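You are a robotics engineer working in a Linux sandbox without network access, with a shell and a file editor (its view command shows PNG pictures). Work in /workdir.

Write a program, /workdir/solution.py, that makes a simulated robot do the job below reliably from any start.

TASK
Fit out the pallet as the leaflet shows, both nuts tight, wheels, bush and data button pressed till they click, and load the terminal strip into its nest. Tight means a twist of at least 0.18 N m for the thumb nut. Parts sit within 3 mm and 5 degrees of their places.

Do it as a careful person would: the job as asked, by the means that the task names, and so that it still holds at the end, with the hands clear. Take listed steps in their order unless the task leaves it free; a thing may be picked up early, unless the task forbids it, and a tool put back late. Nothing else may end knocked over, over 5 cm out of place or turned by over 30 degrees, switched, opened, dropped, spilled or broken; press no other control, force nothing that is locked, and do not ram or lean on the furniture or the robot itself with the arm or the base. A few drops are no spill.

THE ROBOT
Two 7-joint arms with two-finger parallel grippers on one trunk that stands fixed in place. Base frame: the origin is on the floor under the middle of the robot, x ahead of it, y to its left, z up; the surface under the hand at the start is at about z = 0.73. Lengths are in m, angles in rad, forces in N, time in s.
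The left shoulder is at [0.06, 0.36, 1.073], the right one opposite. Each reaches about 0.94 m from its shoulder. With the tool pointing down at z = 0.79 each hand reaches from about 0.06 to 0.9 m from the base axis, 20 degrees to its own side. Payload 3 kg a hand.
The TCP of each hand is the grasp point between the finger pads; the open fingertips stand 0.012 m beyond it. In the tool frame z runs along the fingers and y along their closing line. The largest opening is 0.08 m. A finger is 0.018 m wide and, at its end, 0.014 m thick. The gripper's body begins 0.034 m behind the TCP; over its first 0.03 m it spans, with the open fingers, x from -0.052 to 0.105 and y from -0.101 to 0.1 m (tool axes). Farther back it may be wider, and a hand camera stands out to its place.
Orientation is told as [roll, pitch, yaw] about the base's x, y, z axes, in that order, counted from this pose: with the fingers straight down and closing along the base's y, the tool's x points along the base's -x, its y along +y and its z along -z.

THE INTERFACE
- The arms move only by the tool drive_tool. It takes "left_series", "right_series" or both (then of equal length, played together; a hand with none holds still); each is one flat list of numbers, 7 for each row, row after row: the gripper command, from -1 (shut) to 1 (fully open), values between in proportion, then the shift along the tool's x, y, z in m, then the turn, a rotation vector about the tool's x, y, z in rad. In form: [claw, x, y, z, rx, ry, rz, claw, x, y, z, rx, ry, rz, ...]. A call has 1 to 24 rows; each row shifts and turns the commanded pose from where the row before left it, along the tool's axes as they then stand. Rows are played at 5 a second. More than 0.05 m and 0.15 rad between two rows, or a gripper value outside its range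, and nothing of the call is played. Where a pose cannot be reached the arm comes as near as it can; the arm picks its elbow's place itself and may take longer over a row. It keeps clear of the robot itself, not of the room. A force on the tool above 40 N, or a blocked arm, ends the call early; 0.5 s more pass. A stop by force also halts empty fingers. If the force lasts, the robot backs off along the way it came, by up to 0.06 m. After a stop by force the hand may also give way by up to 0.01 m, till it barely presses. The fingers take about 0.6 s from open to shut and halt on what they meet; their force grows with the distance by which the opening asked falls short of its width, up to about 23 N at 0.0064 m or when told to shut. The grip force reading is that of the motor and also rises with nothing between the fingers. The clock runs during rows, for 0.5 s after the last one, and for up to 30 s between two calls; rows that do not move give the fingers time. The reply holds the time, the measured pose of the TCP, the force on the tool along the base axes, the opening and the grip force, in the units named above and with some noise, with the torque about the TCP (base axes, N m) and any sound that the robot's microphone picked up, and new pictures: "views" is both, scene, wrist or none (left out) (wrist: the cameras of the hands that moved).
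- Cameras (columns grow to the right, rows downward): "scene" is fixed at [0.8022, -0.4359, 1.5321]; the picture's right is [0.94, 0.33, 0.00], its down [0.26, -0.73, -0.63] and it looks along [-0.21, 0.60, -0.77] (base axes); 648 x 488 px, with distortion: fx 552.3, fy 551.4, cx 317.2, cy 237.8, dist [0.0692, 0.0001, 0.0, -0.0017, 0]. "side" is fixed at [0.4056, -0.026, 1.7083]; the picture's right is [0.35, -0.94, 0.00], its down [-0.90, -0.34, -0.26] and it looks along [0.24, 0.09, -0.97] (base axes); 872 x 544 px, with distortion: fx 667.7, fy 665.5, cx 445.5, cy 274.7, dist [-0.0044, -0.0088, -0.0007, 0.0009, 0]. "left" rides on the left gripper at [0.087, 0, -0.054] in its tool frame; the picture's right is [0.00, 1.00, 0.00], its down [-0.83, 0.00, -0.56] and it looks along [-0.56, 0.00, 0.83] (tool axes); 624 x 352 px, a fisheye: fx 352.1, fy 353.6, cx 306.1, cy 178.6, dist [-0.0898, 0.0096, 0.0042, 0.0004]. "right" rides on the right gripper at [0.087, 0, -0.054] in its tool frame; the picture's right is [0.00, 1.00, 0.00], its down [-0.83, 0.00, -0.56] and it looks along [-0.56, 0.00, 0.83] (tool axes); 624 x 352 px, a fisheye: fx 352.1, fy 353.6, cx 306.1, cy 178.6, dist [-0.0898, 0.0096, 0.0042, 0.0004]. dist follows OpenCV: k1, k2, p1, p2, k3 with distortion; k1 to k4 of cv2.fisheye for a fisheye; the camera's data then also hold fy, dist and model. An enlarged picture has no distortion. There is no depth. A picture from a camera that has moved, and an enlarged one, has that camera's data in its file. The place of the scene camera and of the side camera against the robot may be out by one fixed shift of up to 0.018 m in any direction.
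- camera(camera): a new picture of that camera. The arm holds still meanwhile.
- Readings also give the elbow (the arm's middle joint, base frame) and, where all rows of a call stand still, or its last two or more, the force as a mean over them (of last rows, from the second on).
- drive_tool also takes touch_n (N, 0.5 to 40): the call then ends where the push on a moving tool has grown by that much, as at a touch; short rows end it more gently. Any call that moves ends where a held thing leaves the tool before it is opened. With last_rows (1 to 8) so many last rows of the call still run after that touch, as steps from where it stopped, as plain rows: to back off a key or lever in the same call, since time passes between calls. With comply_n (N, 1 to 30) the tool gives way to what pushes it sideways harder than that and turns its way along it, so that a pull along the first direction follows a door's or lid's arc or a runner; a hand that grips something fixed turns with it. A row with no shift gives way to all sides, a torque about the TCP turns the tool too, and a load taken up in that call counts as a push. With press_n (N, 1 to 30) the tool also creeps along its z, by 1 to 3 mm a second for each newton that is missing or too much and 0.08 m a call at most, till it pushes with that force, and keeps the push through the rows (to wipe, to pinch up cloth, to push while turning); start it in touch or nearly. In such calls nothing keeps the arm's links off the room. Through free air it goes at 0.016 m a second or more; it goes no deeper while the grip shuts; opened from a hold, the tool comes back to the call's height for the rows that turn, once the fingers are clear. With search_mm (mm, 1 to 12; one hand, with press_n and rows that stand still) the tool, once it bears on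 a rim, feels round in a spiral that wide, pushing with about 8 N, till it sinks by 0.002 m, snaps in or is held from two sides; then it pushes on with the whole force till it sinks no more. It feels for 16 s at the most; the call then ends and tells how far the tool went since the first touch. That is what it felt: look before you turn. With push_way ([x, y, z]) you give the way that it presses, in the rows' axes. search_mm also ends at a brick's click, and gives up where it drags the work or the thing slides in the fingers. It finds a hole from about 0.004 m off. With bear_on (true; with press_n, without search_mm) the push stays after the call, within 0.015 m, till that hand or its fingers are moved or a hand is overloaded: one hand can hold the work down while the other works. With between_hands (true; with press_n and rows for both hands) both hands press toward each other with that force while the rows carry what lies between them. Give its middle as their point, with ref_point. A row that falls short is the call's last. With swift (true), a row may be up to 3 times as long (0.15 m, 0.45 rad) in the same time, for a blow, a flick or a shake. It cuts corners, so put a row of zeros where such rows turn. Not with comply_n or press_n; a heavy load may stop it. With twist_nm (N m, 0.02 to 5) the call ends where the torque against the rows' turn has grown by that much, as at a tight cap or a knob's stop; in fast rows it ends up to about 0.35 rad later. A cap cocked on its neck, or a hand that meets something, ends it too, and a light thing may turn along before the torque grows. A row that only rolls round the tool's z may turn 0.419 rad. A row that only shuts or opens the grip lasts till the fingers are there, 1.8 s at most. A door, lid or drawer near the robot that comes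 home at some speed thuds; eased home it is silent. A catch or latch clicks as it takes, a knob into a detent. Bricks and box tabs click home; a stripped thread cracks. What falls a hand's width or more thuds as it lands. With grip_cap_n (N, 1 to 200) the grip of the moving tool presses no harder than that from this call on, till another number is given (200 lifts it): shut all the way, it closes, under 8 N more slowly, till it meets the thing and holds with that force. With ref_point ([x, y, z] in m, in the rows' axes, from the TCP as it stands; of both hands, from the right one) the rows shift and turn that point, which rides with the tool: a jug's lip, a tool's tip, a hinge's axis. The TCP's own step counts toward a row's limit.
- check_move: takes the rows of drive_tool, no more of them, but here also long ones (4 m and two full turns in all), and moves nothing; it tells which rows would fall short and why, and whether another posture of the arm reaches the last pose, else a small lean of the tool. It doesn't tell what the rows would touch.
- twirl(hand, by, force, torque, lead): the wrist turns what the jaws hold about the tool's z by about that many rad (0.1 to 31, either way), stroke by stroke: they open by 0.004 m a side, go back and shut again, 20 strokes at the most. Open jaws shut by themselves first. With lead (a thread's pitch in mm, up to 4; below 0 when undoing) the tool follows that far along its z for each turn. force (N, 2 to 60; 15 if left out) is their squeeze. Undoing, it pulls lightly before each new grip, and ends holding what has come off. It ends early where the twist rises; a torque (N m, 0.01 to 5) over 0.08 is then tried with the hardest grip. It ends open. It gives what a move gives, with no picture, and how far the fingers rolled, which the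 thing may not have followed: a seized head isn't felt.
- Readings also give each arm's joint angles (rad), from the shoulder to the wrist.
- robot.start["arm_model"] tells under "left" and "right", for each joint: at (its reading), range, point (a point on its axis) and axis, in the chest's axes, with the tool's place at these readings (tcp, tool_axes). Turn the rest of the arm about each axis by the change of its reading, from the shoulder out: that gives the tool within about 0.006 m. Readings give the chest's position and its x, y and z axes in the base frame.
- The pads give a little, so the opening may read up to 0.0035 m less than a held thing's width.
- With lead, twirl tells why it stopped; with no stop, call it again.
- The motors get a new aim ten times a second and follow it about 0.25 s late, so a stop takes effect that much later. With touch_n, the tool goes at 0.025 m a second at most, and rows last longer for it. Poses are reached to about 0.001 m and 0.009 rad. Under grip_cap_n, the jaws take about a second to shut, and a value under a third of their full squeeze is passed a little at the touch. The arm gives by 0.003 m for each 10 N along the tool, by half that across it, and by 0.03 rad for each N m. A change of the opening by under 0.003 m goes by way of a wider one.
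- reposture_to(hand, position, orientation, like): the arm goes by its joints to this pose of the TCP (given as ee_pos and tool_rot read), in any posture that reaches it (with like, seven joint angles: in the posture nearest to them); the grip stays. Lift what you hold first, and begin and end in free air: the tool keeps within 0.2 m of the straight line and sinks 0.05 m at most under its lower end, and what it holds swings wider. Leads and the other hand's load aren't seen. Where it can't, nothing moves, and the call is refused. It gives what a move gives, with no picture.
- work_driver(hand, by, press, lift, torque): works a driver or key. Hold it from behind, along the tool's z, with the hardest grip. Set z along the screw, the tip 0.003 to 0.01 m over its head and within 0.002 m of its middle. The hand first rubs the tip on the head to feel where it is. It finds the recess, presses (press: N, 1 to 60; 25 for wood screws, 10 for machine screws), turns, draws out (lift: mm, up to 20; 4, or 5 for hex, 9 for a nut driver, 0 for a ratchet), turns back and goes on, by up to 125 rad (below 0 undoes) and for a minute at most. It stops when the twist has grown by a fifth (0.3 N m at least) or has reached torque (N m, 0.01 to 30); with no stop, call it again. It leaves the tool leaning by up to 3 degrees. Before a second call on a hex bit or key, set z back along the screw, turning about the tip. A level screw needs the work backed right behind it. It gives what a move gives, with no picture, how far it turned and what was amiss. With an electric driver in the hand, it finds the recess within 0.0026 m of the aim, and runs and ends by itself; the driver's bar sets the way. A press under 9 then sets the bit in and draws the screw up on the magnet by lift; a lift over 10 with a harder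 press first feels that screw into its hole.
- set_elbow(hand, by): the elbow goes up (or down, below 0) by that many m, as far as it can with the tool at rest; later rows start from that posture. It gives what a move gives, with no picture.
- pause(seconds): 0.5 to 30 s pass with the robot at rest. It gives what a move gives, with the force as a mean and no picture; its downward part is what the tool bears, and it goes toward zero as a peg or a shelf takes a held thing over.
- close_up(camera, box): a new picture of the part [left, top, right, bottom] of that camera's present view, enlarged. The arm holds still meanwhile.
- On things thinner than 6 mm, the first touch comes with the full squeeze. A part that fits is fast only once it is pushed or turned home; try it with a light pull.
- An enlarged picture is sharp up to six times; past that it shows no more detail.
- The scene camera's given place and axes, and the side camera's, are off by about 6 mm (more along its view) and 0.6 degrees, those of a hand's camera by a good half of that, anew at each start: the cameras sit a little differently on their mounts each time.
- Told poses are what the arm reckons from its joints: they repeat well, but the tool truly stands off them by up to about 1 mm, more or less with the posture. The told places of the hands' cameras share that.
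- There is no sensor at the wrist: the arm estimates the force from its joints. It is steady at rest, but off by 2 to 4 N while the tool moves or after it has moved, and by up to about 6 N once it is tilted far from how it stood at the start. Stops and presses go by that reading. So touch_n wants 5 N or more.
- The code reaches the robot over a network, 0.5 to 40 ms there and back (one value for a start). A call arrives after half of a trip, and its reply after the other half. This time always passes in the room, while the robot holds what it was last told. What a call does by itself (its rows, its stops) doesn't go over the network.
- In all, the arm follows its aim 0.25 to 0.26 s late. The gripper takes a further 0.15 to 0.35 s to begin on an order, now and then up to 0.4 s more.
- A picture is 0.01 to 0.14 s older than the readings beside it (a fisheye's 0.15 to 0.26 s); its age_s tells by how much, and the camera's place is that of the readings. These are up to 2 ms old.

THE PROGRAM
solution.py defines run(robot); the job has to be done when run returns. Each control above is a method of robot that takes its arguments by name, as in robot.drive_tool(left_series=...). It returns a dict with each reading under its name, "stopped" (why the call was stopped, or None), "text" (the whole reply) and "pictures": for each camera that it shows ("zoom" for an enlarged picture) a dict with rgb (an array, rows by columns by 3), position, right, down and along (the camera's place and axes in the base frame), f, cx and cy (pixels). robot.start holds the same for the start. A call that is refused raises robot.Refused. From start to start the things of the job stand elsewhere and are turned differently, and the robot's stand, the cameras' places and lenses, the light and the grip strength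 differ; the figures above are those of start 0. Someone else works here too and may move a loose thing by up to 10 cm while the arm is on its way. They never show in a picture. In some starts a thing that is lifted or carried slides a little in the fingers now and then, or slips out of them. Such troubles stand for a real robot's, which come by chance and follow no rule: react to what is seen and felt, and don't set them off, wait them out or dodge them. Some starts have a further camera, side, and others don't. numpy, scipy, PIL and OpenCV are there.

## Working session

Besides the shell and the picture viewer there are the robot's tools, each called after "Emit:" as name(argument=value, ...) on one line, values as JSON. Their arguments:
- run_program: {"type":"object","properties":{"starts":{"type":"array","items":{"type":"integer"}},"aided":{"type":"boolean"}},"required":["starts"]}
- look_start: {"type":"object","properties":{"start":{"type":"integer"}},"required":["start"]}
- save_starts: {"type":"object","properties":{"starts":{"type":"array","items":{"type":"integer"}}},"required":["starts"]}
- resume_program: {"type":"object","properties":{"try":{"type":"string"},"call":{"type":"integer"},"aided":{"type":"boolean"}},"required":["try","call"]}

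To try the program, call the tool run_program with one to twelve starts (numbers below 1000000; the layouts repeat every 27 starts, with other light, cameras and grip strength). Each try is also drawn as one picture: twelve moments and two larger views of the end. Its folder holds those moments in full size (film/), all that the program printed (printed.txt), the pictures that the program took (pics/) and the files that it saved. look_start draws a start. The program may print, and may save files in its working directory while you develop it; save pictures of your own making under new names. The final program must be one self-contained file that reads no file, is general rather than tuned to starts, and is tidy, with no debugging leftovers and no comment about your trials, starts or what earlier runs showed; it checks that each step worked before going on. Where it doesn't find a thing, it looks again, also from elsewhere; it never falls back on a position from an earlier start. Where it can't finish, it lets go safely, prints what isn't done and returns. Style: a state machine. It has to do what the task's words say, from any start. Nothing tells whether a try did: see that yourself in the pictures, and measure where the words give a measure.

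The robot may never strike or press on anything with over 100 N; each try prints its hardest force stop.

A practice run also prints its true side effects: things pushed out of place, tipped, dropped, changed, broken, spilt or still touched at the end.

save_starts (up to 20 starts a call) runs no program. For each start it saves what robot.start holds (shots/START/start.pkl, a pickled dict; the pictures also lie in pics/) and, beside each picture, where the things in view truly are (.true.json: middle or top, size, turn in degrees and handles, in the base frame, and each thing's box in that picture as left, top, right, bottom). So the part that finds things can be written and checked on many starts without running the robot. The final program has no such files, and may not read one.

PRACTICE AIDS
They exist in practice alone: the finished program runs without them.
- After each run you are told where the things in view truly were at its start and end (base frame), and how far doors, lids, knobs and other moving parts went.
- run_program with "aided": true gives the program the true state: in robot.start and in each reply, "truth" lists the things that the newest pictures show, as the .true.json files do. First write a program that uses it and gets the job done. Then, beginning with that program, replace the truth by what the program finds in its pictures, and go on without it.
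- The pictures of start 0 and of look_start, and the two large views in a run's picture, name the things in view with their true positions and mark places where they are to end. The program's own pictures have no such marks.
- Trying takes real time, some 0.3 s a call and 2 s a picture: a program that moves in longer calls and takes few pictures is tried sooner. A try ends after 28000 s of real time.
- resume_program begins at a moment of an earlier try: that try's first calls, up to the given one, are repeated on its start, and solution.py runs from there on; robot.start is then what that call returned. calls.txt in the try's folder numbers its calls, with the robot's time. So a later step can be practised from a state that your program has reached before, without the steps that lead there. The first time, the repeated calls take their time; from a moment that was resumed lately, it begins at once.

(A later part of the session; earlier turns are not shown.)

```bash
cd /workdir && cat src/h_job.py
```

```text
# ---------------------------------------------------------------- looking round the table

# Where a hand's camera looks over the board from: its place in the board's frame.
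FIRST_STATIONS = ((-0.21, 0.27, 0.36), (-0.21, 0, 0.36), (-0.21, -0.24, 0.36))
FURTHER_STATIONS = ((-0.2, -0.36, 0.27), (-0.2, -0.12, 0.27), (-0.2, 0.12, 0.27), (-0.2, 0.36, 0.27),
                    (-0.09, 0.3, 0.3), (-0.09, 0, 0.3), (-0.09, -0.3, 0.3))
SEARCH_ORDER = (NEST, STRIP, NUT, BUTTON, BUSH, WHEEL, FLAG, DOWEL)


def matched(kind, where, like):
    """Of all poses in which a part looks as it does in the first, the nearest to the second."""
    if kind.reversible and where[:3, 2] @ like[:3, 2] < 0:
        where = where @ END_OVER_END
    if kind.spins == ROUND:
        return pose(where[:3, 3], swing(like[:3, 2], where[:3, 2]) @ like[:3, :3])
    poses = spun(kind, [where])
    return poses[turn_between(poses, like).argmin()]


def misfit(kind, where, like):
    """How far, and by what angle, a part is from a pose."""
    change = difference(matched(kind, where, like), like)
    return np.linalg.norm(change[:3]), np.linalg.norm(change[3:])


def seen_standing(kind, where, view, sunk=0.3):
    """The part that the view shows standing in a hole near that pose, give or take so many mm in height."""
    start = view.best_shift(kind.shape, where, 4 * MM)
    return Part(kind, *fit(kind.shape, start, [view], (3, 3, sunk, 1.5, 1.5, 3), (2, 1.5, 1, 0.6, 0.4), prior=where))


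def look_again(arm, bench, part):
    """The part as the arm's camera now sees it near its known place."""
    kind, ground = part.kind, bench.ground(other for other in bench.loose if other is not part)
    view = arm.close_up(part.pose[:3, 3], kind.radius + 12 * MM, bench.near_things(part))
    if bench.in_holder(part):
        return seen_standing(kind, levelled(part.pose), view)
    starts = [part.pose, view.best_shift(kind.shape, part.pose, 6 * MM)] + ([crossed(part, view)] if part.view else [])
    guesses = [settle(kind, start, view, ground) for start in starts]
    if max(score for _, score in guesses) < 0.75:
        where, score = identify(kind, part.pose, view, ground, thorough=True)
        guesses.append((where, score - 0.08))
    return Part(kind, *max(guesses, key=lambda guess: guess[1]), view)


def search_holders(arm, bench, overview):
    for kind, where in bench.holders():
        known = any(distance(where, part.pose) < 0.01 for part in bench.loose)
        if not known and kind in bench.missing() and overview.shows(apply(where, kind.shape.skin)).all():
            found = seen_standing(kind, where, arm.close_up(where[:3, 3], kind.radius + 12 * MM, bench.near_things()))
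            if found.score >= RECOGNISED:
                bench.enter(found)


def search_table(arm, bench, overview, everywhere):
    """Takes a close look at whatever has the colour and size of a part that is needed."""
    middle, half = (0.04, 0.22) if everywhere else (0.015, 0.185)
    plan = Plan(overview, apply(bench.board, [middle, 0.055, 6 * MM]), (half, 0.45), MM)
    known = [part for part in bench.loose if part.score > 0.8 or bench.in_holder(part)]
    plan.cover(HOLDERS, bench.board)
    plan.cover(LEAFLET, bench.leaflet)
    for part in known + bench.fitted():
        if part.kind is not NEST or not everywhere:
            plan.taken |= plan.outline(part.kind.shape, part.pose, 3 * MM)
    beyond_edge = apply(inverse(bench.board), plan.points)[..., 0] < -TABLE_AHEAD * MM
    for colour in PALE:
        plan.colours[colour] &= ~(beyond_edge | plan.outline(PALLET, bench.pallet, 3 * MM))
    ground = bench.ground(known)
    for kind in SEARCH_ORDER:
        unsure = len(bench.open_seats(kind)) - sum(part.kind is kind for part in known)
        if not unsure or kind in (DOWEL, FLAG) and not everywhere:
            continue
        spots = itertools.islice(plan.spots(kind), unsure + 2)
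        if everywhere and kind.colour in PALE:
            plate = arm.close_up(bench.pallet[:3, 3], 0.11, bench.fixed_things() + placed(known))
            spots = itertools.chain(stray_spots(plate, bench.pallet), spots)
        for spot in spots:
            view = arm.close_up(spot[:3, 3], kind.radius + 12 * MM, bench.fixed_things())
            found = Part(kind, *identify(kind, spot, view, ground, thorough=everywhere), view)
            if found.score >= (PLAIN_RECOGNISED if kind is DOWEL else RECOGNISED):
                bench.enter(found)
                plan.taken |= plan.outline(kind.shape, found.pose, 3 * MM)
                unsure -= found.score > 0.8
            if not unsure or kind.large and found.score >= RECOGNISED:
                break


def measure_pallet(arm, bench, point, load=()):
    """Takes a wide picture round the point, and refines the pallet's pose by it. Returns the view."""
    view = arm.close_up(point, 0.11, [*placed(bench.fitted()), *load])
    level = level_at(bench.pallet, PLATE_TOP)
    unmoved = fit(PALLET, level, [view], (0.4, 0.4, 0.15, 0.05, 0.05, 0.2), (2, 1.5, 1, 0.6, 0.4))
    moved = fit(PALLET, level, [view], (3, 3, 0.6, 0.1, 0.1, 1.5), (4, 2.5, 1.5, 1, 0.6, 0.4))
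    where, score = moved if moved[1] > unmoved[1] + 0.1 else unmoved
    if score > 0.4:
        bench.pallet = where
    elif not load:
        raise Mishap("the pallet is not where it was")
    return view


def measure_seated(view, bench, seat, lift=0):
    """The part that the view shows in a seat, or so many mm short of it."""
    view.screens = view.screens[:1] + bench.near_things(seat)
    start = raised(seat.on(bench.pallet), lift * MM)
    return Part(seat.kind, *fit(seat.kind.shape, start, [view], (1, 1, 1.5, 2, 2, 2), (1.5, 1, 0.6, 0.4)))


def fell_into(view, bench, seat):
    """Whether the view shows a part in a seat that was left open."""
    parts = [(measure_seated(view, bench, seat, lift), lift) for lift in ((0, 2.5, 5) if seat.kind.clicks else (0,))]
    return any(part.score > 0.65 and sits_right(Part(part.kind, raised(part.pose, -lift * MM)), bench, seat)
               for part, lift in parts)


def sits_right(part, bench, seat):
    shift, angle = misfit(part.kind, part.pose, seat.on(bench.pallet))
    return part.score > 0.45 and shift < 2.5 * MM and angle < 4.5 * DEG


def measure_held(arm, kind, held):
    """How a part sits in the fingers, in the tool's frame, given how it did; it may have swung or slid. None if unclear."""
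    tool, pad = arm.pose, pose((0, 0, PAD_POINT * MM))
    view = arm.close_up((tool @ held)[:3, 3], kind.radius + 8 * MM)
    guesses = []
    for angle, slide in itertools.product(range(-36, 37, 6), (0, 2.5, 5, -2.5)):
        start = raised(tool @ pad @ pose(rotation=about_y(angle * DEG)) @ inverse(pad) @ held, -slide * MM)
        where, score = fit(kind.shape, start, [view], (1.5, 0.4, 0.5, 1, 4, 1), (2, 1.2, 0.7, 0.4), axes=tool[:3, :3])
        guesses.append((score - abs(angle) / 400 - abs(slide) / 60, where))
    score, where = max(guesses, key=lambda guess: guess[0])
    return inverse(tool) @ matched(kind, where, tool @ held) if score > 0.4 else None


# ---------------------------------------------------------------- the state machine

class State(Enum):
    FIND_KIT = auto()
    CALIBRATE = auto()
    SURVEY = auto()
    CHOOSE = auto()
    PULL_PALLET = auto()
    APPROACH = auto()
    GRASP = auto()
    CARRY = auto()
    INSERT = auto()
    SET_DOWN = auto()
    DRAG = auto()
    CHECK = auto()
    PRESS = auto()
    TIGHTEN = auto()
    INSPECT = auto()
    RECOVER = auto()
    GIVE_UP = auto()
    FINISH = auto()
    END = auto()


MOST_MISHAPS, MOST_CHOICES = 15, 100
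NUT_RUN = 6  # mm that a nut goes down its stud till it is tight
NUT_GRIP_HEIGHT = 0.0327
NUT_OPENING = (NUT.width + 2 * RELEASE_PLAY) * MM
NUT_STEP = [0, 0, 0.1 * MM, 0, 0, math.pi / 8]
LEAST_HALF_TURNS, MOST_HALF_TURNS = 13, 18
NUT_SQUEEZE = 28  # N; the fingers slip round a nut at 0.0115 N m for each N, so at 0.22 N m even with a weak grip


def is_held(arm, width):
    return -3.6 < arm.opening / MM - width < 1.5


def fingers_slip(arm):
    """Turns on in small steps. The fingers rise and fall over the nut's lobes only if it stands up to their twist."""
    openings = []
    for _ in range(13):
        arm.play(arm.own_rows([[0, 0, 0, 0, 0, 5 * DEG]]))
        openings.append(arm.opening)
    middle = (max(openings) + min(openings)) / 2
    sides = [opening > middle for opening in openings if abs(opening - middle) > 0.08 * MM]
    return np.count_nonzero(np.diff(sides)) >= 3


class Job:
    """Each state is a method of the same name that does its step, checks it and returns the next state."""

    def __init__(self, robot):
        self.robot = robot
        self.readings = dict(robot.start, clicks=0)
        self.arms = [Arm(robot, hand, self.readings) for hand in HANDS]
        self.bench = Bench()
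        self.planner = Planner(self.arms, self.bench)
        self.calibrated = self.approved = False
        self.move = None  # the move under way
        self.held = None  # its part's pose in the tool's frame, while it is held
        self.tries = 0    # of the present step
        self.choices = 0  # of a move, so far
        self.mishaps = []

    def run(self):
        state = State.FIND_KIT
        while state is not State.END:
            try:
                state = getattr(self, state.name.lower())()
            except (Mishap, self.robot.Refused) as trouble:
                print(f"{state.name}: {trouble}")
                self.mishaps.append(state)
                spare = MOST_MISHAPS + 2 - len(self.mishaps)
                state = State.RECOVER if spare > 0 else State.GIVE_UP if spare == 0 else State.END
        undone = [seat.kind.name for seat in self.bench.seats if not seat.done] or ["the last check"]
        print("The pallet is fitted out." if self.approved else "Not done: " + ", ".join(undone))

    def fly(self, arm, goal, load=None):
        """Brings a hand over all things to the goal and to rest."""
        arm.follow(route(arm, goal, self.bench.terrain(), load), self.bench.wall)

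    def park(self, arm):
        if distance(arm.aim, arm.home) > 0.02:
            self.fly(arm, arm.home)

    def travel(self, arm, goal, load=None):
        """Brings one hand to the goal, with the other one out of its way."""
        for other in self.arms:
            if other is not arm:
                self.park(other)
        self.fly(arm, goal, load)

    def look_from(self, eye, side):
        """Puts the camera of the hand on that side at a place. Returns the arm and what it sees."""
        arm = self.arms[0 if side >= 0 else 1]
        arm.set_opening(0.08)
        self.travel(arm, pose(eye - TOOL_DOWN @ arm.mount[:3, 3], TOOL_DOWN))
        return arm, arm.overview()

    def look_at_pallet(self, arm, turn_by):
        middle = self.bench.pallet[:3, 3]
        viewpoint = self.planner.viewpoint(arm, middle, 0.24, turn_by)
        if viewpoint is None:
            raise Mishap(f"the {arm.hand} hand has no view of the pallet")
        arm.set_opening(0.08)
        self.travel(arm, viewpoint)
        return middle

    def find_kit(self):
        for eye in np.array([(0.5, 0.085, 1.14), (0.56, 0.085, 1.2), (0.5, -0.12, 1.2), (0.5, 0.28, 1.2)]):
            _, view = self.look_from(eye, eye[1])
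            board = find_board(view)
            pallet = None if board is None else find_pallet(view, board)
            if pallet is not None:
                self.bench.board, self.bench.pallet, self.bench.leaflet = board, pallet, find_leaflet(view, board)
                return State.INSPECT if self.calibrated else State.CALIBRATE
        raise Mishap("the kit's board and the pallet are not to be seen")

    def calibrate(self):
        for arm in reversed(self.arms):
            views = [arm.close_up(self.look_at_pallet(arm, turn_by), 0.11) for turn_by in (0, -1, 1)]
            start, _ = fit_level(PALLET, level_at(self.bench.pallet, PLATE_TOP), views[0], (10, 3), (12, 8, 5, 3))
            correction, pallet = calibrate(views, PALLET, start)
            if agreement(PALLET, pallet, views) < 0.5:
                raise Mishap(f"the {arm.hand} camera's pictures of the pallet do not agree")
            arm.correction, self.bench.pallet = correction, pallet
        self.calibrated = True
        return State.SURVEY

    def survey(self):
        bench = self.bench
        bench.loose = []
        for station in FIRST_STATIONS + FURTHER_STATIONS:
            arm, view = self.look_from(apply(bench.board, station), station[1])
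            if station in FIRST_STATIONS:
                bench.board = fit_level(BOARD, bench.board, view, (5, 0.5), (8, 5, 3, 2))[0]
                bench.leaflet = fit_level(LEAFLET, bench.leaflet, view, (4, 0.5), (8, 5, 3))[0]
            search_holders(arm, bench, view)
            search_table(arm, bench, view, everywhere=station not in FIRST_STATIONS)
            if not bench.missing() and station not in FIRST_STATIONS[:-1]:
                return State.CHOOSE
        raise Mishap("not found: " + ", ".join(kind.name for kind in bench.missing()))

    def choose(self):
        bench, planner = self.bench, self.planner
        seat = next((seat for seat in bench.seats if not seat.done), None)
        if seat is None:
            return State.INSPECT
        if bench.unfinished():
            return State.TIGHTEN if bench.unfinished().kind is NUT else State.PRESS
        if not any(other.filled for other in bench.seats) and planner.pallet_pull(0.016):
            lane = [(PALLET, shifted(bench.pallet, [-planner.pallet_pull(0.024), 0, 0]))]
            in_lane = [part for part in bench.loose
                       if Terrain(lane).under(apply(part.pose, part.kind.shape.skin), 12).max() > BOARD_TOP]
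            if not in_lane:
                return State.PULL_PALLET
            moves = (planner.fetching(part, None, lane) or planner.freeing(part) for part in in_lane)
        else:
            pairs = planner.pairing(bench.parts(seat.kind), bench.open_seats(seat.kind))
            moves = (planner.fetching(part, seat) or planner.freeing(part) for part, seat in pairs)
        move = next(filter(None, moves), None)
        if move is None:
            raise Mishap(f"there is no way to go on with the {seat.kind.name}")
        self.move = move
        self.choices += 1
        if self.choices > MOST_CHOICES:
            return State.FINISH
        return State.DRAG if isinstance(move, Drag) else State.APPROACH

    def pull_pallet(self):
        """Both hands lift the pallet by its front posts and bring it within easy reach."""
        bench, pull = self.bench, self.planner.pallet_pull(0.024)
        grips = [self.planner.post_grip(arm) for arm in self.arms]
        if any(grip is None for grip in grips):
            raise Mishap("the pallet's posts are out of reach")
        self.park(self.arms[1])
        for arm, grip in zip(self.arms, grips):
            arm.set_opening(0.024)
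            self.fly(arm, raised(grip, 0.03))
            if arm.feel_to(grip, 9):
                raise Mishap("a finger met something beside the pallet's post")
        for arm in self.arms:
            arm.work_fingers(0)
            if not 4 * MM < arm.opening < 10 * MM:
                raise Mishap("a hand missed the pallet's post")
        for shift, step in ((5 * MM * UP, 2 * MM), ([-pull, 0, 0], 5 * MM), (-5 * MM * UP, 2 * MM)):
            move_together(self.arms, shift, step)
        bench.pallet = shifted(bench.pallet, [-pull, 0, 0])
        for arm in self.arms:
            arm.work_fingers(0.018)
        move_together(self.arms, 0.05 * UP, 0.02)
        measure_pallet(self.arms[0], bench, self.look_at_pallet(self.arms[0], 0))
        return State.CHOOSE

    def approach(self):
        move = self.move
        arm, part = move.arm, move.part
        arm.set_opening((move.grip.width + 2 * move.play) * MM)
        self.travel(arm, raised(move.pick @ pose((0, 0, -0.025)), 0.025))
        seen = look_again(arm, self.bench, part)
        if seen.score < 0.45:
            raise Mishap(f"the {part.kind.name} is not where it was")
        shift, angle = misfit(part.kind, seen.pose, part.pose)
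        move.pick = matched(part.kind, seen.pose, part.pose) @ inverse(part.pose) @ move.pick
        part.pose, part.view = seen.pose, seen.view
        if shift < 2.5 * MM and angle < 6 * DEG:
            return State.GRASP
        self.tries += 1
        if self.tries > 3:
            raise Mishap(f"the looks at the {part.kind.name} do not agree")
        return State.CHOOSE

    def grasp(self):
        move = self.move
        arm, kind = move.arm, move.part.kind
        self.tries = self.readings["clicks"] = 0
        arm.move(raised(move.pick, 0.022), settle=2)
        if arm.feel_to(move.pick, 9):
            self.planner.failed.append(move.pick)
            raise Mishap(f"a finger met something beside the {kind.name}")
        arm.work_fingers(0)
        if not is_held(arm, move.grip.width):
            raise Mishap(f"the fingers missed the {kind.name}")
        self.bench.loose.remove(move.part)
        self.held = shifted(inverse(move.grip.tool), (inverse(arm.pose) @ move.pick)[:3, 3] * [1, 0, 1])
        arm.move(raised(arm.aim, 0.016), step=0.004)
        return State.CARRY

    def carry(self):
        """Brings the part over its target, and sees how the two lie to each other."""
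        move, bench = self.move, self.bench
        arm, kind = move.arm, move.part.kind
        skin = apply(self.held, kind.shape.skin)
        self.travel(arm, raised(move.target, (kind.travel + 12) * MM) @ inverse(self.held), skin)
        if not is_held(arm, move.grip.width):
            raise Mishap(f"the {kind.name} slipped out of the fingers")
        held = measure_held(arm, kind, self.held)
        if held is None and move.seat:
            raise Mishap(f"the {kind.name} has shifted in the fingers")
        self.held = self.held if held is None else held
        if not move.seat:
            return State.SET_DOWN
        load = [(kind.shape, arm.pose @ self.held)]
        view = measure_pallet(arm, bench, move.target[:3, 3], load)
        target = move.seat.on(bench.pallet)
        if kind is STRIP:
            seat = next(seat for seat in bench.seats if seat.kind is NEST)
            view.screens = view.screens[:1] + load + placed(bench.fitted(seat))
            nest, _ = fit(NEST.shape, seat.on(bench.pallet), [view], (0.7, 0.7, 0.2, 0.1, 0.1, 0.7), (1.2, 0.8, 0.5, 0.4))
            target = nest @ inverse(seat.on(bench.pallet)) @ target
        move.target = matched(kind, target, arm.pose @ self.held)
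        goal = move.target @ inverse(self.held)
        if turn_between(goal[None], arm.aim)[0] > 7 * DEG and not self.planner.allows(arm, goal, move.grip.width):
            raise Mishap(f"the {kind.name} has swung too far in the fingers")
        return State.INSERT

    def insert(self):
        move = self.move
        arm, kind = move.arm, move.part.kind
        goal = move.target @ inverse(self.held)

        def short():
            return (arm.pose[2, 3] - goal[2, 3]) / MM

        def home():
            return self.readings["clicks"] > 0 if kind.clicks else short() < 2

        def stuck():
            return short() < 0.55 * kind.travel and not home()

        arm.move(raised(goal, (kind.travel + 4) * MM), settle=2)
        arm.push_down(goal[2, 3], 6)
        if not home() and not stuck():
            arm.feel_for_hole()
        for force in (12, 20) if kind.clicks else (12,):
            if stuck():
                arm.push_down(goal[2, 3], force)
        if stuck() and not kind.clicks:
            arm.feel_for_hole()
        if home() or stuck() and kind.clicks:
            return self.leave_in_seat()
        arm.move(raised(arm.aim, (kind.travel + 5) * MM), step=0.005)
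        self.tries += 1
        if self.tries > 2:
            self.planner.failed.append(move.target @ move.grip.tool)
            raise Mishap(f"the {kind.name} does not go home")
        return State.CARRY

    def leave_in_seat(self):
        seat = self.move.seat
        seat.fill(self.readings["clicks"] > 0)
        self.tries = 0
        self.let_go()
        return State.PRESS if seat.kind.clicks and not seat.done else State.CHECK

    def let_go(self):
        arm = self.move.arm
        arm.work_fingers((self.move.grip.width + 2 * RELEASE_PLAY) * MM)
        self.held = None
        arm.move(raised(arm.aim, 0.015), raised(arm.aim, 0.045), step=0.012, settle=3)

    def set_down(self):
        move = self.move
        arm, kind = move.arm, move.part.kind
        goal = matched(kind, move.target, arm.pose @ self.held) @ inverse(self.held)
        arm.move(raised(goal, 0.015))
        arm.push_down(goal[2, 3], 6)
        if self.bench.in_holder(Part(kind, move.target)) and arm.pose[2, 3] > goal[2, 3] + 3 * MM:
            arm.feel_for_hole()
        self.let_go()
        part = Part(kind, righted(kind, levelled(move.target)))
        self.bench.loose.append(part)
        seen = look_again(arm, self.bench, part)
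        if seen.score < 0.45:
            raise Mishap(f"the {kind.name} did not stay where it was put")
        part.pose, part.view = seen.pose, seen.view
        return State.CHOOSE

    def drag(self):
        """Slides a part that no grip gets at, bit by bit, and stops where it catches on something."""
        arm, start, shift = self.move.arm, self.move.start, self.move.shift
        arm.set_opening(0)
        self.travel(arm, raised(start, 0.02))
        self.planner.failed.append(start)
        if not arm.push_down(start[2, 3] - 6 * MM, 6):
            raise Mishap(f"the fingertips did not meet the {self.move.part.kind.name}")
        count = math.ceil(np.linalg.norm(shift) / (7 * MM))
        for _ in range(count):
            arm.play(arm.rows_to(shifted(arm.aim, shift / count), 2.5 * MM), press_n=7, push_way=arm.downward)
            if abs(arm.force @ unit(shift)) > 14:
                break
        arm.move(raised(arm.aim, 0.02), raised(arm.aim, 0.06), step=0.012, settle=2)
        return State.INSPECT

    def check(self):
        bench, seat = self.bench, self.move.seat
        view = measure_pallet(self.move.arm, bench, seat.on(bench.pallet)[:3, 3])
        if not sits_right(measure_seated(view, bench, seat), bench, seat):
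            raise Mishap(f"the {seat.kind.name} does not show in its seat")
        return State.CHOOSE

    def press(self):
        """Presses with the fingertips on a part that is in its seat but has not clicked."""
        seat = self.bench.unfinished()
        arm, goal = self.planner.pressing(seat)
        arm.set_opening(PRESS_OPENING * MM)
        self.travel(arm, raised(goal, 0.015))
        self.readings["clicks"] = 0
        for force in (12, 22):
            if not self.readings["clicks"]:
                arm.push_down(goal[2, 3], force)
        down = arm.pose[2, 3] < goal[2, 3] + 1.5 * MM
        arm.move(raised(goal, 0.04), step=0.012)
        seat.efforts += 1
        if not self.readings["clicks"] and not (down and seat.efforts > 1):
            raise Mishap(f"the {seat.kind.name} does not click")
        seat.done = True
        return State.CHOOSE

    def tighten(self):
        bench, seat = self.bench, self.bench.unfinished()
        point = apply(bench.pallet, [*np.array(seat.at) * MM, NUT_GRIP_HEIGHT])
        arm = min(self.arms, key=lambda arm: np.linalg.norm(arm.shoulder - point))
        rotation = tool_rotation(arm.bearing(point) + arm.side * np.mean(arm.roll_range) + math.pi / 2)
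        arm.set_opening(NUT_OPENING)
        self.travel(arm, raised(pose(point, rotation), 0.035))
        measure_pallet(arm, bench, point)
        start = pose(apply(bench.pallet, [*np.array(seat.at) * MM, NUT_GRIP_HEIGHT]), rotation)
        arm.move(raised(start, 0.02), settle=2)
        if arm.feel_to(start, 9):
            raise Mishap("a finger met something beside the thumb nut")
        slipped = any(self.half_turn(arm, start, seat) for _ in range(MOST_HALF_TURNS))
        arm.move(raised(start, 0.015), raised(start, 0.04), step=0.012, settle=3)
        nut = measure_seated(measure_pallet(arm, bench, point), bench, seat)
        if not sits_right(nut, bench, seat) or not slipped and nut.pose[2, 3] > seat.on(bench.pallet)[2, 3] + 0.4 * MM:
            raise Mishap("the thumb nut is not down on the nest")
        seat.done = True
        return State.CHOOSE

    @staticmethod
    def half_turn(arm, start, seat):
        """Grips the nut, turns it, lets go and turns back. Returns whether it has proved tight."""
        seat.efforts += 1
        testing = seat.efforts >= LEAST_HALF_TURNS
        arm.set_opening(0)
        arm.play(arm.still(1) + arm.own_rows([NUT_STEP] * (5 if testing else 8)), grip_cap_n=NUT_SQUEEZE)
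        seat.height = NUT.seated - NUT_RUN * min(seat.efforts / LEAST_HALF_TURNS, 1)
        gripped = is_held(arm, NUT.width)
        tight = gripped and testing and fingers_slip(arm)
        arm.set_opening(NUT_OPENING)
        arm.play(arm.still(1) + arm.rows_back(start))
        if not gripped:
            raise Mishap("the thumb nut is not in the fingers")
        return tight

    def inspect(self):
        """Looks the pallet over from several sides: the seat last worked on or, at the end, every seat.
        One that is empty from all sides is opened again, and an open one that its part has fallen into is filled."""
        bench = self.bench
        finished = all(seat.done for seat in bench.seats)
        last = self.move and self.move.seat
        doubtful = [seat for seat in bench.seats if seat.filled and (finished or seat is last or not seat.done)]
        for arm, turn_by in itertools.product(self.arms, (0, -1, 1)):
            view = measure_pallet(arm, bench, self.look_at_pallet(arm, turn_by))
            doubtful = [seat for seat in doubtful if not sits_right(measure_seated(view, bench, seat), bench, seat)]
            if not doubtful:
                break
        for seat in bench.open_seats(self.move and self.move.part.kind):
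            if fell_into(view, bench, seat):
                seat.fill(clicked=False)
        for seat in doubtful:
            seat.filled, seat.done, seat.height = False, False, seat.kind.seated
        self.approved = all(seat.done for seat in bench.seats)
        return State.FINISH if self.approved else State.SURVEY

    def recover(self):
        """Puts down what is still held, gets the hands clear, and takes stock."""
        self.planner.doubt += 0.5
        self.tries = 0
        if self.held is not None and self.move.seat and self.readings["clicks"]:
            return self.leave_in_seat()
        if self.held is not None and is_held(self.move.arm, self.move.grip.width):
            return self.put_aside()
        self.held = None
        for arm in self.arms:
            if arm.pose[2, 3] < PLATE_TOP + 0.06:
                arm.work_fingers(max(arm.opening + 6 * MM, (arm.claw + 1) * 0.04))
                arm.move(raised(arm.aim, 0.05), step=0.012, settle=2)
        if self.approved or len(self.mishaps) >= MOST_MISHAPS:
            return State.FINISH
        return State.INSPECT if self.calibrated and self.mishaps[-1] is not State.INSPECT else State.FIND_KIT

    def put_aside(self):
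        move, terrain = self.move, self.bench.terrain()
        for spots in self.planner.stopovers(move.part, ()):
            cost, target = self.planner.placing(move.arm, move.part.kind, move.grip, terrain, spots, move.arm.aim)
            if np.isfinite(cost):
                break
        else:
            target = move.pick @ inverse(move.grip.tool)
        move.target, move.seat = target, None
        return State.CARRY

    def give_up(self):
        """Lowers what is still held onto whatever is under it, and lets go only once it rests there."""
        if self.held is not None and self.move.arm.push_down(TABLE_TOP + 0.01, 6):
            self.let_go()
        return State.FINISH

    def finish(self):
        for arm in self.arms:
            self.park(arm)
        return State.END


def run(robot):
    Job(robot).run()
```

```bash
cd /workdir && cat src/e_bench.py src/f_finding.py
```

```text
# ---------------------------------------------------------------- what stands on the table

TABLE_TOP = 0.73
BOARD_TOP = TABLE_TOP + BOARD_THICKNESS * MM
PLATE_TOP = BOARD_TOP + PLATE_THICKNESS * MM
PALLET, BOARD, HOLDERS = pallet_shape(), board_shape(), holders_shape()
LEAFLET, SURROUNDINGS = leaflet_shape(), surroundings_shape()
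BOARD_SLAB = Shape(10).block(*BOARD_HALF, -BOARD_THICKNESS, 0)
ROUND = 24


@dataclass(frozen=True, eq=False)
class Kind:
    """A sort of part. Lengths are in mm, in its own frame, where z is up once it is fitted."""
    name: str
    shape: Shape
    colour: str
    spins: int     # how many turns about z leave it looking the same
    width: float   # along x, where it is gripped
    floor: float   # the fingers stay above this z
    seats: tuple   # its places on the pallet
    seated: float  # its origin's height over the plate there
    travel: float  # how far it slides from the first touch to there
    clicks: bool = False
    reversible: bool = False
    rights_itself: float = 0  # let go at this many degrees from upright, it surely ends upright

    @property
    def large(self):
        return self.width >= 30

    @cached_property
    def radius(self):
        return np.linalg.norm(np.vstack(self.shape.hulls()), axis=1).max()


DOWEL = Kind("dowel", dowel_shape(), "grey", ROUND, 8, -3, DOWEL_HOLES, 8.4, 9, reversible=True)
NEST = Kind("nest", nest_shape(), "black", 1, 56, -8, ((0, 0),), 8.1, 29)
NUT = Kind("thumb nut", nut_shape(), "yellow", ROUND, 26, -6, STUDS, 32.3, 7, rights_itself=22)
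WHEEL = Kind("wheel", wheel_shape(), "white", ROUND, 26, -6, POSTS, 8.7, 12, clicks=True, reversible=True, rights_itself=28)
BUTTON = Kind("data button", button_shape(), "blue", ROUND, 24, -5.5, (BUTTON_HOLE,), 6.2, 9, clicks=True, rights_itself=8)
BUSH = Kind("bush", bush_shape(), "red", ROUND, 18, -6, (BUSH_HOLE,), 6.7, 9, clicks=True, rights_itself=10)
FLAG = Kind("flag", flag_shape(), "yellow", 2, 4, 2, (FLAG_SLOT,), 8, 9, reversible=True)
STRIP = Kind("terminal strip", strip_shape(), "orange", 2, 30, -2, (POCKET,), 18.7, 6)
LEAFLET_ORDER = (DOWEL, NEST, NUT, WHEEL, BUTTON, BUSH, FLAG, STRIP)


@dataclass(eq=False)
class Part:
    kind: Kind
    pose: np.ndarray
    score: float = 1.0
    view: View = None  # the picture that it was last seen in

    @property
    def tilt(self):
        return angle_between(self.pose[:3, 2], UP)


def placed(parts):
    return [(part.kind.shape, part.pose) for part in parts]


@dataclass(eq=False)
class Seat:
    """A place on the pallet, and how far the work there has got."""
    kind: Kind
    at: tuple
    height: float
    filled: bool = False
    done: bool = False
    efforts: int = 0  # half turns or presses given to its part

    def on(self, pallet):
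        return pallet @ pose(np.array([*self.at, self.height]) * MM)

    def fill(self, clicked):
        self.filled, self.efforts = True, 0
        self.done = clicked if self.kind.clicks else self.kind is not NUT


class Terrain:
    """The height of whatever stands at each spot of the table."""
    CORNER = np.array([0.35, -0.65])
    CELLS = (850, 1450)

    def __init__(self, things):
        self.heights = np.full(self.CELLS, TABLE_TOP, np.float32)
        patches = [(apply(where, hull), 0) for shape, where in things for hull in shape.hulls()]
        patches += [(apply(where, rim), depth) for shape, where in things for rim, depth in shape.hollows]
        for corners, depth in sorted(patches, key=lambda patch: patch[0][:, 2].max() + patch[1] / 10):
            outline = cv2.convexHull(((corners[:, 1::-1] - self.CORNER[::-1]) / MM).round().astype(np.int32))
            cv2.fillConvexPoly(self.heights, outline, float(corners[:, 2].max() - depth))
        self.widened = {0: self.heights}

    def under(self, points, margin=0):
        """The greatest height within margin mm of each point; with a margin below 0, the least."""
        if margin not in self.widened:
            spread, square = (cv2.dilate if margin > 0 else cv2.erode), round(0.41 * abs(margin))
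            self.widened[margin] = spread(spread(self.heights, np.ones((2 * square + 1,) * 2, np.uint8)),
                                          cv2.getStructuringElement(cv2.MORPH_CROSS, (3, 3)),
                                          iterations=abs(margin) - square)
        cell = np.clip(((points[..., :2] - self.CORNER) / MM + 0.5).astype(int), 0, np.array(self.CELLS) - 1)
        return self.widened[margin][cell[..., 0], cell[..., 1]]

    def gap(self, points, margin=0):
        return (points[..., 2] - self.under(points, margin)).min(-1)


class Bench:
    """All that is known of the table."""

    def __init__(self):
        self.board = self.pallet = self.leaflet = None
        self.loose = []
        self.seats = [Seat(kind, at, kind.seated) for kind in LEAFLET_ORDER for at in kind.seats]

    @property
    def wall(self):
        """The y of the wall on the left; till the board is found, the wall is taken to be close by."""
        return WALL_ASIDE * MM + (0 if self.board is None else self.board[1, 3])

    def fitted(self, without=None):
        return [Part(seat.kind, seat.on(self.pallet)) for seat in self.seats if seat.filled and seat is not without]

    def holders(self):
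        """The kinds that stand in holders on the board, each with its pose there."""
        places = [(DOWEL, (*at, 18)) for at in DOWEL_HOLDERS] + [(FLAG, (*FLAG_HOLDER, 17))]
        return [(kind, self.board @ pose(np.array(place) * MM)) for kind, place in places]

    def in_holder(self, part):
        return part.tilt < 12 * DEG and any(distance(where, part.pose) < 8 * MM for _, where in self.holders())

    def on_pallet(self, part):
        points = apply(inverse(self.pallet) @ part.pose, part.kind.shape.skin)
        return (np.abs(points[:, :2]) / MM < np.add(PLATE_HALF, 10)).all(1).any()

    def fixed_things(self, without=None):
        return [(HOLDERS, self.board), (PALLET, self.pallet)] + placed(self.fitted(without))

    def near_things(self, without=None):
        """What stands on the board, less one part or seat."""
        return self.fixed_things(without) + placed(part for part in self.loose if part is not without)

    def things(self, without=None):
        if self.board is None:
            return []
        return [(BOARD_SLAB, self.board), (LEAFLET, self.leaflet), (SURROUNDINGS, self.board)] + self.near_things(without)

    def open_seats(self, kind):
        return [seat for seat in self.seats if seat.kind is kind and not seat.filled]

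    def unfinished(self):
        """A seat whose part is in but not yet fast, or None."""
        return next((seat for seat in self.seats if seat.filled and not seat.done), None)

    def parts(self, kind):
        return [part for part in self.loose if part.kind is kind]

    def missing(self):
        """The kinds of which fewer parts are known than are still needed."""
        return [kind for kind in LEAFLET_ORDER if len(self.parts(kind)) < len(self.open_seats(kind))]

    def enter(self, part):
        """Notes a part. Of two that would stand in one place, or of too many, the less clear is dropped."""
        kept = []
        for other in sorted([*self.loose, part], key=lambda known: -known.score):
            apart = all(distance(other.pose, known.pose) > 0.3 * (other.kind.width + known.kind.width) * MM for known in kept)
            if apart and sum(known.kind is other.kind for known in kept) < len(self.open_seats(other.kind)):
                kept.append(other)
        self.loose = kept

    def terrain(self, without=None, more=()):
        return Terrain(self.things(without) + list(more))

    def ground(self, parts):
        """What a loose part can lie on, with some of the other loose ones."""
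        return Terrain([(BOARD_SLAB, self.board), (LEAFLET, self.leaflet), *self.fixed_things(), *placed(parts)])


# ---------------------------------------------------------------- finding things

# Log brightness, log red/green and log blue/green, each less that of the kit's green board.
PALETTE = {"board": (0, 0, 0), "table": (0.25, 0.15, 0.13), "grey": (0.45, 0.26, 0.05),
           "black": (-0.6, 0.18, 0.25), "yellow": (0.1, 0.44, -0.55), "orange": (0.1, 0.8, -0.3),
           "red": (0, 0.9, 0.12), "blue": (0.1, -0.03, 0.36)}
BOARD_TONE = np.float32([4.45, -0.25, -0.03])
PALE = ("grey", "white")
RECOGNISED, PLAIN_RECOGNISED = 0.55, 0.65  # the latter for a part that is little more than two lines


def colours_of(tone):
    """For each name of the palette, where that is the nearest colour."""
    apart = [(((tone - np.float32(entry)) * np.float32([0.22, 1, 1])) ** 2).sum(-1) for entry in PALETTE.values()]
    nearest = np.argmin(apart, 0)
    return {name: nearest == index for index, name in enumerate(PALETTE)}


class Plan:
    """A picture redrawn on a level as seen from straight above, and sorted into colours."""

    def __init__(self, view, middle, half, cell, board_tone=None):
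        self.view, self.cell = view, cell
        self.corner = middle - np.array([*half, 0])
        counts = (2 * np.array(half) / cell).astype(int)
        self.points = self.point(np.stack(np.indices(counts), -1))
        pixels = view.project(self.points.reshape(-1, 3)).reshape(*counts, 2).astype(np.float32)
        self.open = ((pixels > 1) & (pixels < view.size - 2)).all(-1)
        for shape, where in view.screens:
            self.cover(shape, where, 10 * MM)
        red, green, blue = cv2.split(cv2.remap(view.log, pixels, None, cv2.INTER_LINEAR))
        tone = np.stack([(red + green + blue) / 3, red - green, blue - green], -1)
        if board_tone is None:
            on_board = colours_of(tone - BOARD_TONE)["board"] & self.open
            board_tone = np.median(tone[on_board], 0) if on_board.sum() > 2000 else BOARD_TONE
        self.board_tone = board_tone
        self.colours = colours_of(tone - board_tone)
        light = np.clip((tone[..., 0] - board_tone[0]) * self.open * 100 + 100, 0, 255).astype(np.uint8)
        around = cv2.medianBlur(light, 2 * round(30 * MM / cell) + 1)
        self.colours["white"] = self.colours["grey"] & (light > around.astype(int) + 12)
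        self.taken = np.zeros_like(self.open)  # by known parts, on which only a large one can lie

    def point(self, cells):
        return self.corner + np.concatenate([cells, np.zeros_like(cells[..., :1])], -1) * self.cell

    def disc(self, radius):
        return cv2.getStructuringElement(cv2.MORPH_ELLIPSE, (2 * round(radius / self.cell) + 1,) * 2)

    def outline(self, shape, where, margin=0.0):
        """Where a thing appears on the plan."""
        mask, eye = np.zeros(self.points.shape[:2], np.uint8), self.view.eye
        for hull in shape.hulls():
            rays = unit(apply(where, hull) - eye)
            points = eye + rays * (self.corner[2] - eye[2]) / np.minimum(rays[:, 2:], -0.05)
            cells = ((points - self.corner)[:, 1::-1] / self.cell).round().astype(np.int32)
            cv2.fillConvexPoly(mask, cv2.convexHull(cells), 1)
        return cv2.dilate(mask, self.disc(margin)) > 0

    def cover(self, shape, where, margin=3 * MM):
        """Leaves a known thing out of all further search."""
        self.open &= ~self.outline(shape, where, margin)

    def rectangle(self, mask):
        """The level pose, long side along y, and the size of the largest patch."""
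        count, labels, stats, _ = cv2.connectedComponentsWithStats(mask.astype(np.uint8))
        if count < 2:
            return None, np.zeros(2)
        label = 1 + stats[1:, cv2.CC_STAT_AREA].argmax()
        middle, size, angle = cv2.minAreaRect(np.argwhere(labels == label).astype(np.float32))
        yaw = wrap(2 * (angle + 90 * (size[0] > size[1])) * DEG) / 2
        return pose(self.point(np.array(middle)), about_z(yaw)), np.sort(size) * self.cell

    def best_spot(self, kind):
        """The level pose where the plan looks most like that kind of part, or None."""
        mask = (self.colours[kind.colour] & self.open & (kind.large | ~self.taken)).astype(np.uint8)
        if kind.spins == ROUND:
            radius = kind.width * MM / 2
            inner, outer, hole = self.disc(0.8 * radius), self.disc(1.5 * radius), self.disc(0.4 * radius)
            inner, rim, hole = (np.pad(part, (len(outer) - len(part)) // 2) for part in (inner, self.disc(1.15 * radius), hole))
            kernel = (inner - hole) / (inner - hole).sum() - (outer - rim) / (outer - rim).sum() * 0.8
            share = cv2.GaussianBlur(cv2.filter2D(mask.astype(np.float32), -1, kernel), (0, 0), 1.5 * MM / self.cell)
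            return pose(self.points.reshape(-1, 3)[share.argmax()]) if share.max() > 0.42 else None
        mask = cv2.morphologyEx(mask, cv2.MORPH_CLOSE, self.disc(4 * MM))
        return self.rectangle(cv2.morphologyEx(mask, cv2.MORPH_OPEN, self.disc(max(kind.width, 10) * MM / 3)))[0]

    def spots(self, kind):
        """Such poses, one after the other."""
        while (spot := self.best_spot(kind)) is not None:
            yield spot
            self.colours[kind.colour] &= ~self.outline(kind.shape, spot, 2 * MM)


def stray_spots(view, pallet):
    """Places where the plate shows edges that belong to nothing known; a pale part on it stands out by no more."""
    def widened(mask, by):
        return cv2.dilate(mask.astype(np.uint8), cv2.getStructuringElement(cv2.MORPH_ELLIPSE, (2 * by + 1,) * 2)) > 0

    half = np.array(PLATE_HALF)
    cells = np.stack(np.indices(2 * half + 1), -1)
    points = apply(pallet, np.concatenate([cells - half, np.ones_like(cells[..., :1])], -1) * MM)
    hidden = ~view.shows(points.reshape(-1, 3)).reshape(cells.shape[:2])
    rims = np.zeros_like(hidden)
    rims[tuple((PALLET.edges[PALLET.edges[:, 0, 2] == 0, 0, :2] / MM + half).round().astype(int).T)] = True
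    pixels = view.project(points.reshape(-1, 3)).reshape(cells.shape).astype(np.float32)
    strength = cv2.remap(view.edge_map(2).max(0), pixels, None, cv2.INTER_LINEAR)
    stray = (strength > 0.45) & ~widened(hidden, 3) & ~widened(rims, 5)
    count, labels = cv2.connectedComponents(widened(stray, 4).astype(np.uint8))
    patches = sorted((points[stray & (labels == label)] for label in range(1, count)), key=len, reverse=True)
    return [pose((patch.min(0) + patch.max(0)) / 2) for patch in patches[:2] if len(patch) > 30]


def find_board(view):
    plan = Plan(view, np.array([0.75, 0.05, BOARD_TOP]), (0.3, 0.6), 2 * MM)
    green = cv2.morphologyEx((plan.colours["board"] & plan.open).astype(np.uint8), cv2.MORPH_OPEN, plan.disc(3 * MM))
    where, size = plan.rectangle(green)
    if np.abs(size - 2 * MM * np.array(BOARD_HALF)).max() > 25 * MM:
        return None
    return fit_level(BOARD, where, view, (15, 2), (12, 8, 5, 3))[0]


def find_pallet(view, board):
    """The pallet as a grey plate or, with parts on it, as the large patch that is not the board."""
    plan = Plan(view, raised(board, PLATE_THICKNESS * MM)[:3, 3], (0.2, 0.33), 2 * MM)
    for mask in (plan.colours["grey"], ~plan.colours["board"]):
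        mask = (mask & plan.open & plan.outline(BOARD_SLAB, board)).astype(np.uint8)
        mask = cv2.morphologyEx(mask, cv2.MORPH_CLOSE, plan.disc(2 * MM))
        where, size = plan.rectangle(cv2.morphologyEx(mask, cv2.MORPH_OPEN, plan.disc(20 * MM)))
        if np.abs(size - 2 * MM * np.array(PLATE_HALF)).max() < 20 * MM:
            return fit_level(PALLET, where, view, (10, 4), (10, 6, 4, 2.5))[0]
    return None


def find_leaflet(view, board):
    """The leaflet behind the board: first along the board's edge by its white, then by its outline."""
    behind = board @ pose((BOARD_HALF[0] * MM + 8 * MM, 0, -BOARD_THICKNESS * MM))
    board_tone = Plan(view, board[:3, 3], (0.12, 0.3), 3 * MM).board_tone
    plan = Plan(view, apply(behind, [0.03, 0, 0.035]), (0.008, 0.4), 2 * MM, board_tone)
    votes = ((1.0 * ~(plan.colours["table"] | plan.colours["board"]) - 0.5) * plan.open).sum(0)
    best = np.convolve(votes, np.ones(LEAFLET_HALF_WIDTH + 1), "same").argmax()
    start = shifted(behind, [0, plan.points[0, best, 1] - behind[1, 3], 0])
    return fit_level(LEAFLET, start, view, (9, 1.5), (12, 8, 5, 3))[0]


def postures(kind, heading):
    """The ways that a part may lie, the likeliest first. heading is its long side's turn."""
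    if kind.spins == ROUND:
        rings = ((0, 1), (20, 8), (38, 10), (56, 12), (90, 18), (180, 1))
        return [about_z(2 * math.pi * index / count) @ about_x(tilt * DEG)
                for tilt, count in rings for index in range(count)]
    if kind is FLAG:
        return [about_z(heading + yaw * DEG) @ about_y(tilt * DEG)
                for tilt, yaws in ((0, (0, 90)), (90, range(0, 180, 15))) for yaw in yaws]
    tilts = (np.eye(3), about_x(8 * DEG), about_x(-8 * DEG), about_y(15 * DEG), about_y(-15 * DEG),
             about_y(90 * DEG), about_y(180 * DEG))
    return [about_z(heading + yaw) @ tilt for tilt in tilts for yaw in (0, math.pi)]


def odd_postures(kind, heading):
    """The ways that a part may lie when it has fallen against something."""
    if kind.spins == ROUND:
        rings = ((72, 16), (108, 16), (125, 12), (142, 10), (160, 8))
        return [about_z(2 * math.pi * index / count) @ about_x(tilt * DEG)
                for tilt, count in rings for index in range(count)]
    if kind is FLAG:
        angles = itertools.product(range(0, 180, 20), (0, -25, 25, -50, 50), (45, 70, 90, 110, 135))
    else:
        yaws = [half + yaw for half in range(0, 360 // kind.spins, 180) for yaw in (0, -9, 9)]
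        angles = itertools.product(yaws, (0, -10, 10, -20, 20), (0, -20, 20, -40, 40, -60, 60))
    return [about_z(heading + yaw * DEG) @ about_x(slope * DEG) @ about_y(roll * DEG) for yaw, slope, roll in angles]


def righted(kind, where):
    """The same pose, told with the part's z up where both ends are alike and a round part's x level."""
    if kind.reversible and where[2, 2] < 0:
        where = where @ END_OVER_END
    if kind.spins != ROUND:
        return where
    axis = where[:3, 2]
    bearing = math.atan2(axis[0], -axis[1]) if abs(axis[2]) < 0.9999 else 0.0
    return pose(where[:3, 3], about_z(bearing) @ about_x(angle_between(axis, UP)))


def levelled(where):
    """The nearest pose that has one of its axes upright."""
    axis = where[:3, np.abs(where[2, :3]).argmax()]
    return pose(where[:3, 3], swing(axis, UP * np.sign(axis[2])) @ where[:3, :3])


def is_level(where, within):
    return np.linalg.norm(difference(levelled(where), where)[3:]) < within * DEG


def lowered(points, where, view, ground, margin):
    """The pose, moved along the line of sight till the points lie on the ground, widened by margin."""
    sight = (where[:3, 3] - view.eye) / (where[2, 3] - view.eye[2])
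    shifts = np.outer(np.arange(TABLE_TOP, PLATE_TOP + 0.06, MM) - where[2, 3], sight)
    gaps = ground.gap(apply(where, points) + shifts[:, None], margin)
    first = np.argmax(gaps > 0)
    return shifted(where, shifts[first] - sight * min(gaps[first], MM))


def landings(shape, where, view, ground):
    """Along the line of sight, the lowest and the highest that a part may lie: beside thin things, or on them."""
    return lowered(shape.skin, where, view, ground, -3), lowered(shape.cloud, where, view, ground, 0)


def rests(shape, where, ground):
    """Whether a part would stay so: it touches the ground on all sides of its middle."""
    points = apply(where, shape.cloud)
    gaps = points[:, 2] - ground.under(points, 2)
    touching = points[gaps < np.clip(gaps.min(), 0, 3 * MM) + 2.5 * MM] - points.mean(0)
    sides = np.array([about_z(angle * DEG)[0] for angle in range(0, 360, 20)])
    return len(touching) > 0 and (touching @ sides.T).max(0).min() > -2.5 * MM


def credible(kind, where, score, view, ground):
    """The agreement, less for a pose that is mostly hidden, would not stay, or puts a part's telling side out of sight."""
    shape = kind.shape
    shown = len(view.edge_samples(shape, where)[0]) / len(shape.seen_edges(apply(inverse(where), view.eye))[0])
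    score *= shown if kind is DOWEL else min(2 * shown, 1)
    return score - 0.25 * (not rests(shape, where, ground)) - 0.15 * (kind.large and where[2, 2] < -0.5)


def settle(kind, where, view, ground):
    """Refines the pose of a loose part, which lies level if it nearly does. Returns it and how credible it is."""
    def refined(start, slack, tilt):
        low, high = landings(kind.shape, start, view, ground)
        prior = low if start[2, 3] < low[2, 3] else high if start[2, 3] > high[2, 3] else start
        slack += distance(low, high) / MM / 3
        slacks = (max(slack, 3), max(slack, 3), slack, tilt, tilt, 10)
        found, score = fit(kind.shape, start if tilt > 1 else prior, [view], slacks, (1.5, 1, 0.6, 0.4), prior=prior)
        return found, credible(kind, found, score, view, ground)

    where, score = refined(where, 1.5, 10)
    on_flat = np.ptp(ground.under(apply(where, kind.shape.skin), 2)) < 2 * MM
    if is_level(where, 25 if on_flat else 10):
        level, level_score = refined(levelled(where), 0.4, 0.1)
        if level_score > score - (0.12 if on_flat else 0.05):
            where, score = level, level_score
    return righted(kind, where), score


def crossed(part, view):
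    """The pose, near the line of sight on which a part was last seen, that best fits this view too."""
    sight = unit(part.pose[:3, 3] - part.view.eye)
    guesses = (fit(part.kind.shape, shifted(part.pose, depth * MM * sight), [view, part.view], (6, 6, 6, 15, 15, 15), (3, 2, 1.2, 0.7))
               for depth in range(-24, 25, 4))
    return max(guesses, key=lambda guess: guess[1])[0]


def identify(kind, spot, view, ground, thorough):
    """How a part lies that the view shows near the spot: its pose, and how credible that is."""
    def merit(guess):
        where, score = guess
        return (score - 0.3) * math.sqrt(len(view.edge_samples(shape, where)[0])) * (1 + 0.08 * where[2, 2])

    def search(rotations, reach, slack, reaches):
        guesses = []
        for rotation in rotations:
            low, high = landings(shape, pose(spot[:3, 3], rotation), view, ground)
            for where in (low, high) if distance(low, high) > 8 * MM else (low,):
                guesses.append(fit(shape, view.best_shift(shape, where, reach * MM), [view], slack, reaches))
        likeliest = sorted(guesses, key=merit, reverse=True)[:8]
        return max((settle(kind, where, view, ground) for where, _ in likeliest), key=merit)

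    shape, large = kind.shape, kind.large
    plain = search(postures(kind, yaw_of(spot)), 12 if large else 9, (4, 4, 4, 8, 8, 8), (3, 2, 1, 0.6) if large else (1.5, 1, 0.6))
    if plain[1] > 0.75 or not thorough:
        return plain
    odd = search(odd_postures(kind, yaw_of(spot)), 16, (6, 6, 10 if large else 4, 10, 10, 10),
                 (6, 4, 2.5, 1.5, 1, 0.6) if large else (2, 1.5, 1, 0.6))
    return odd if odd[1] > max(0.65, plain[1] + 0.1) else plain
```

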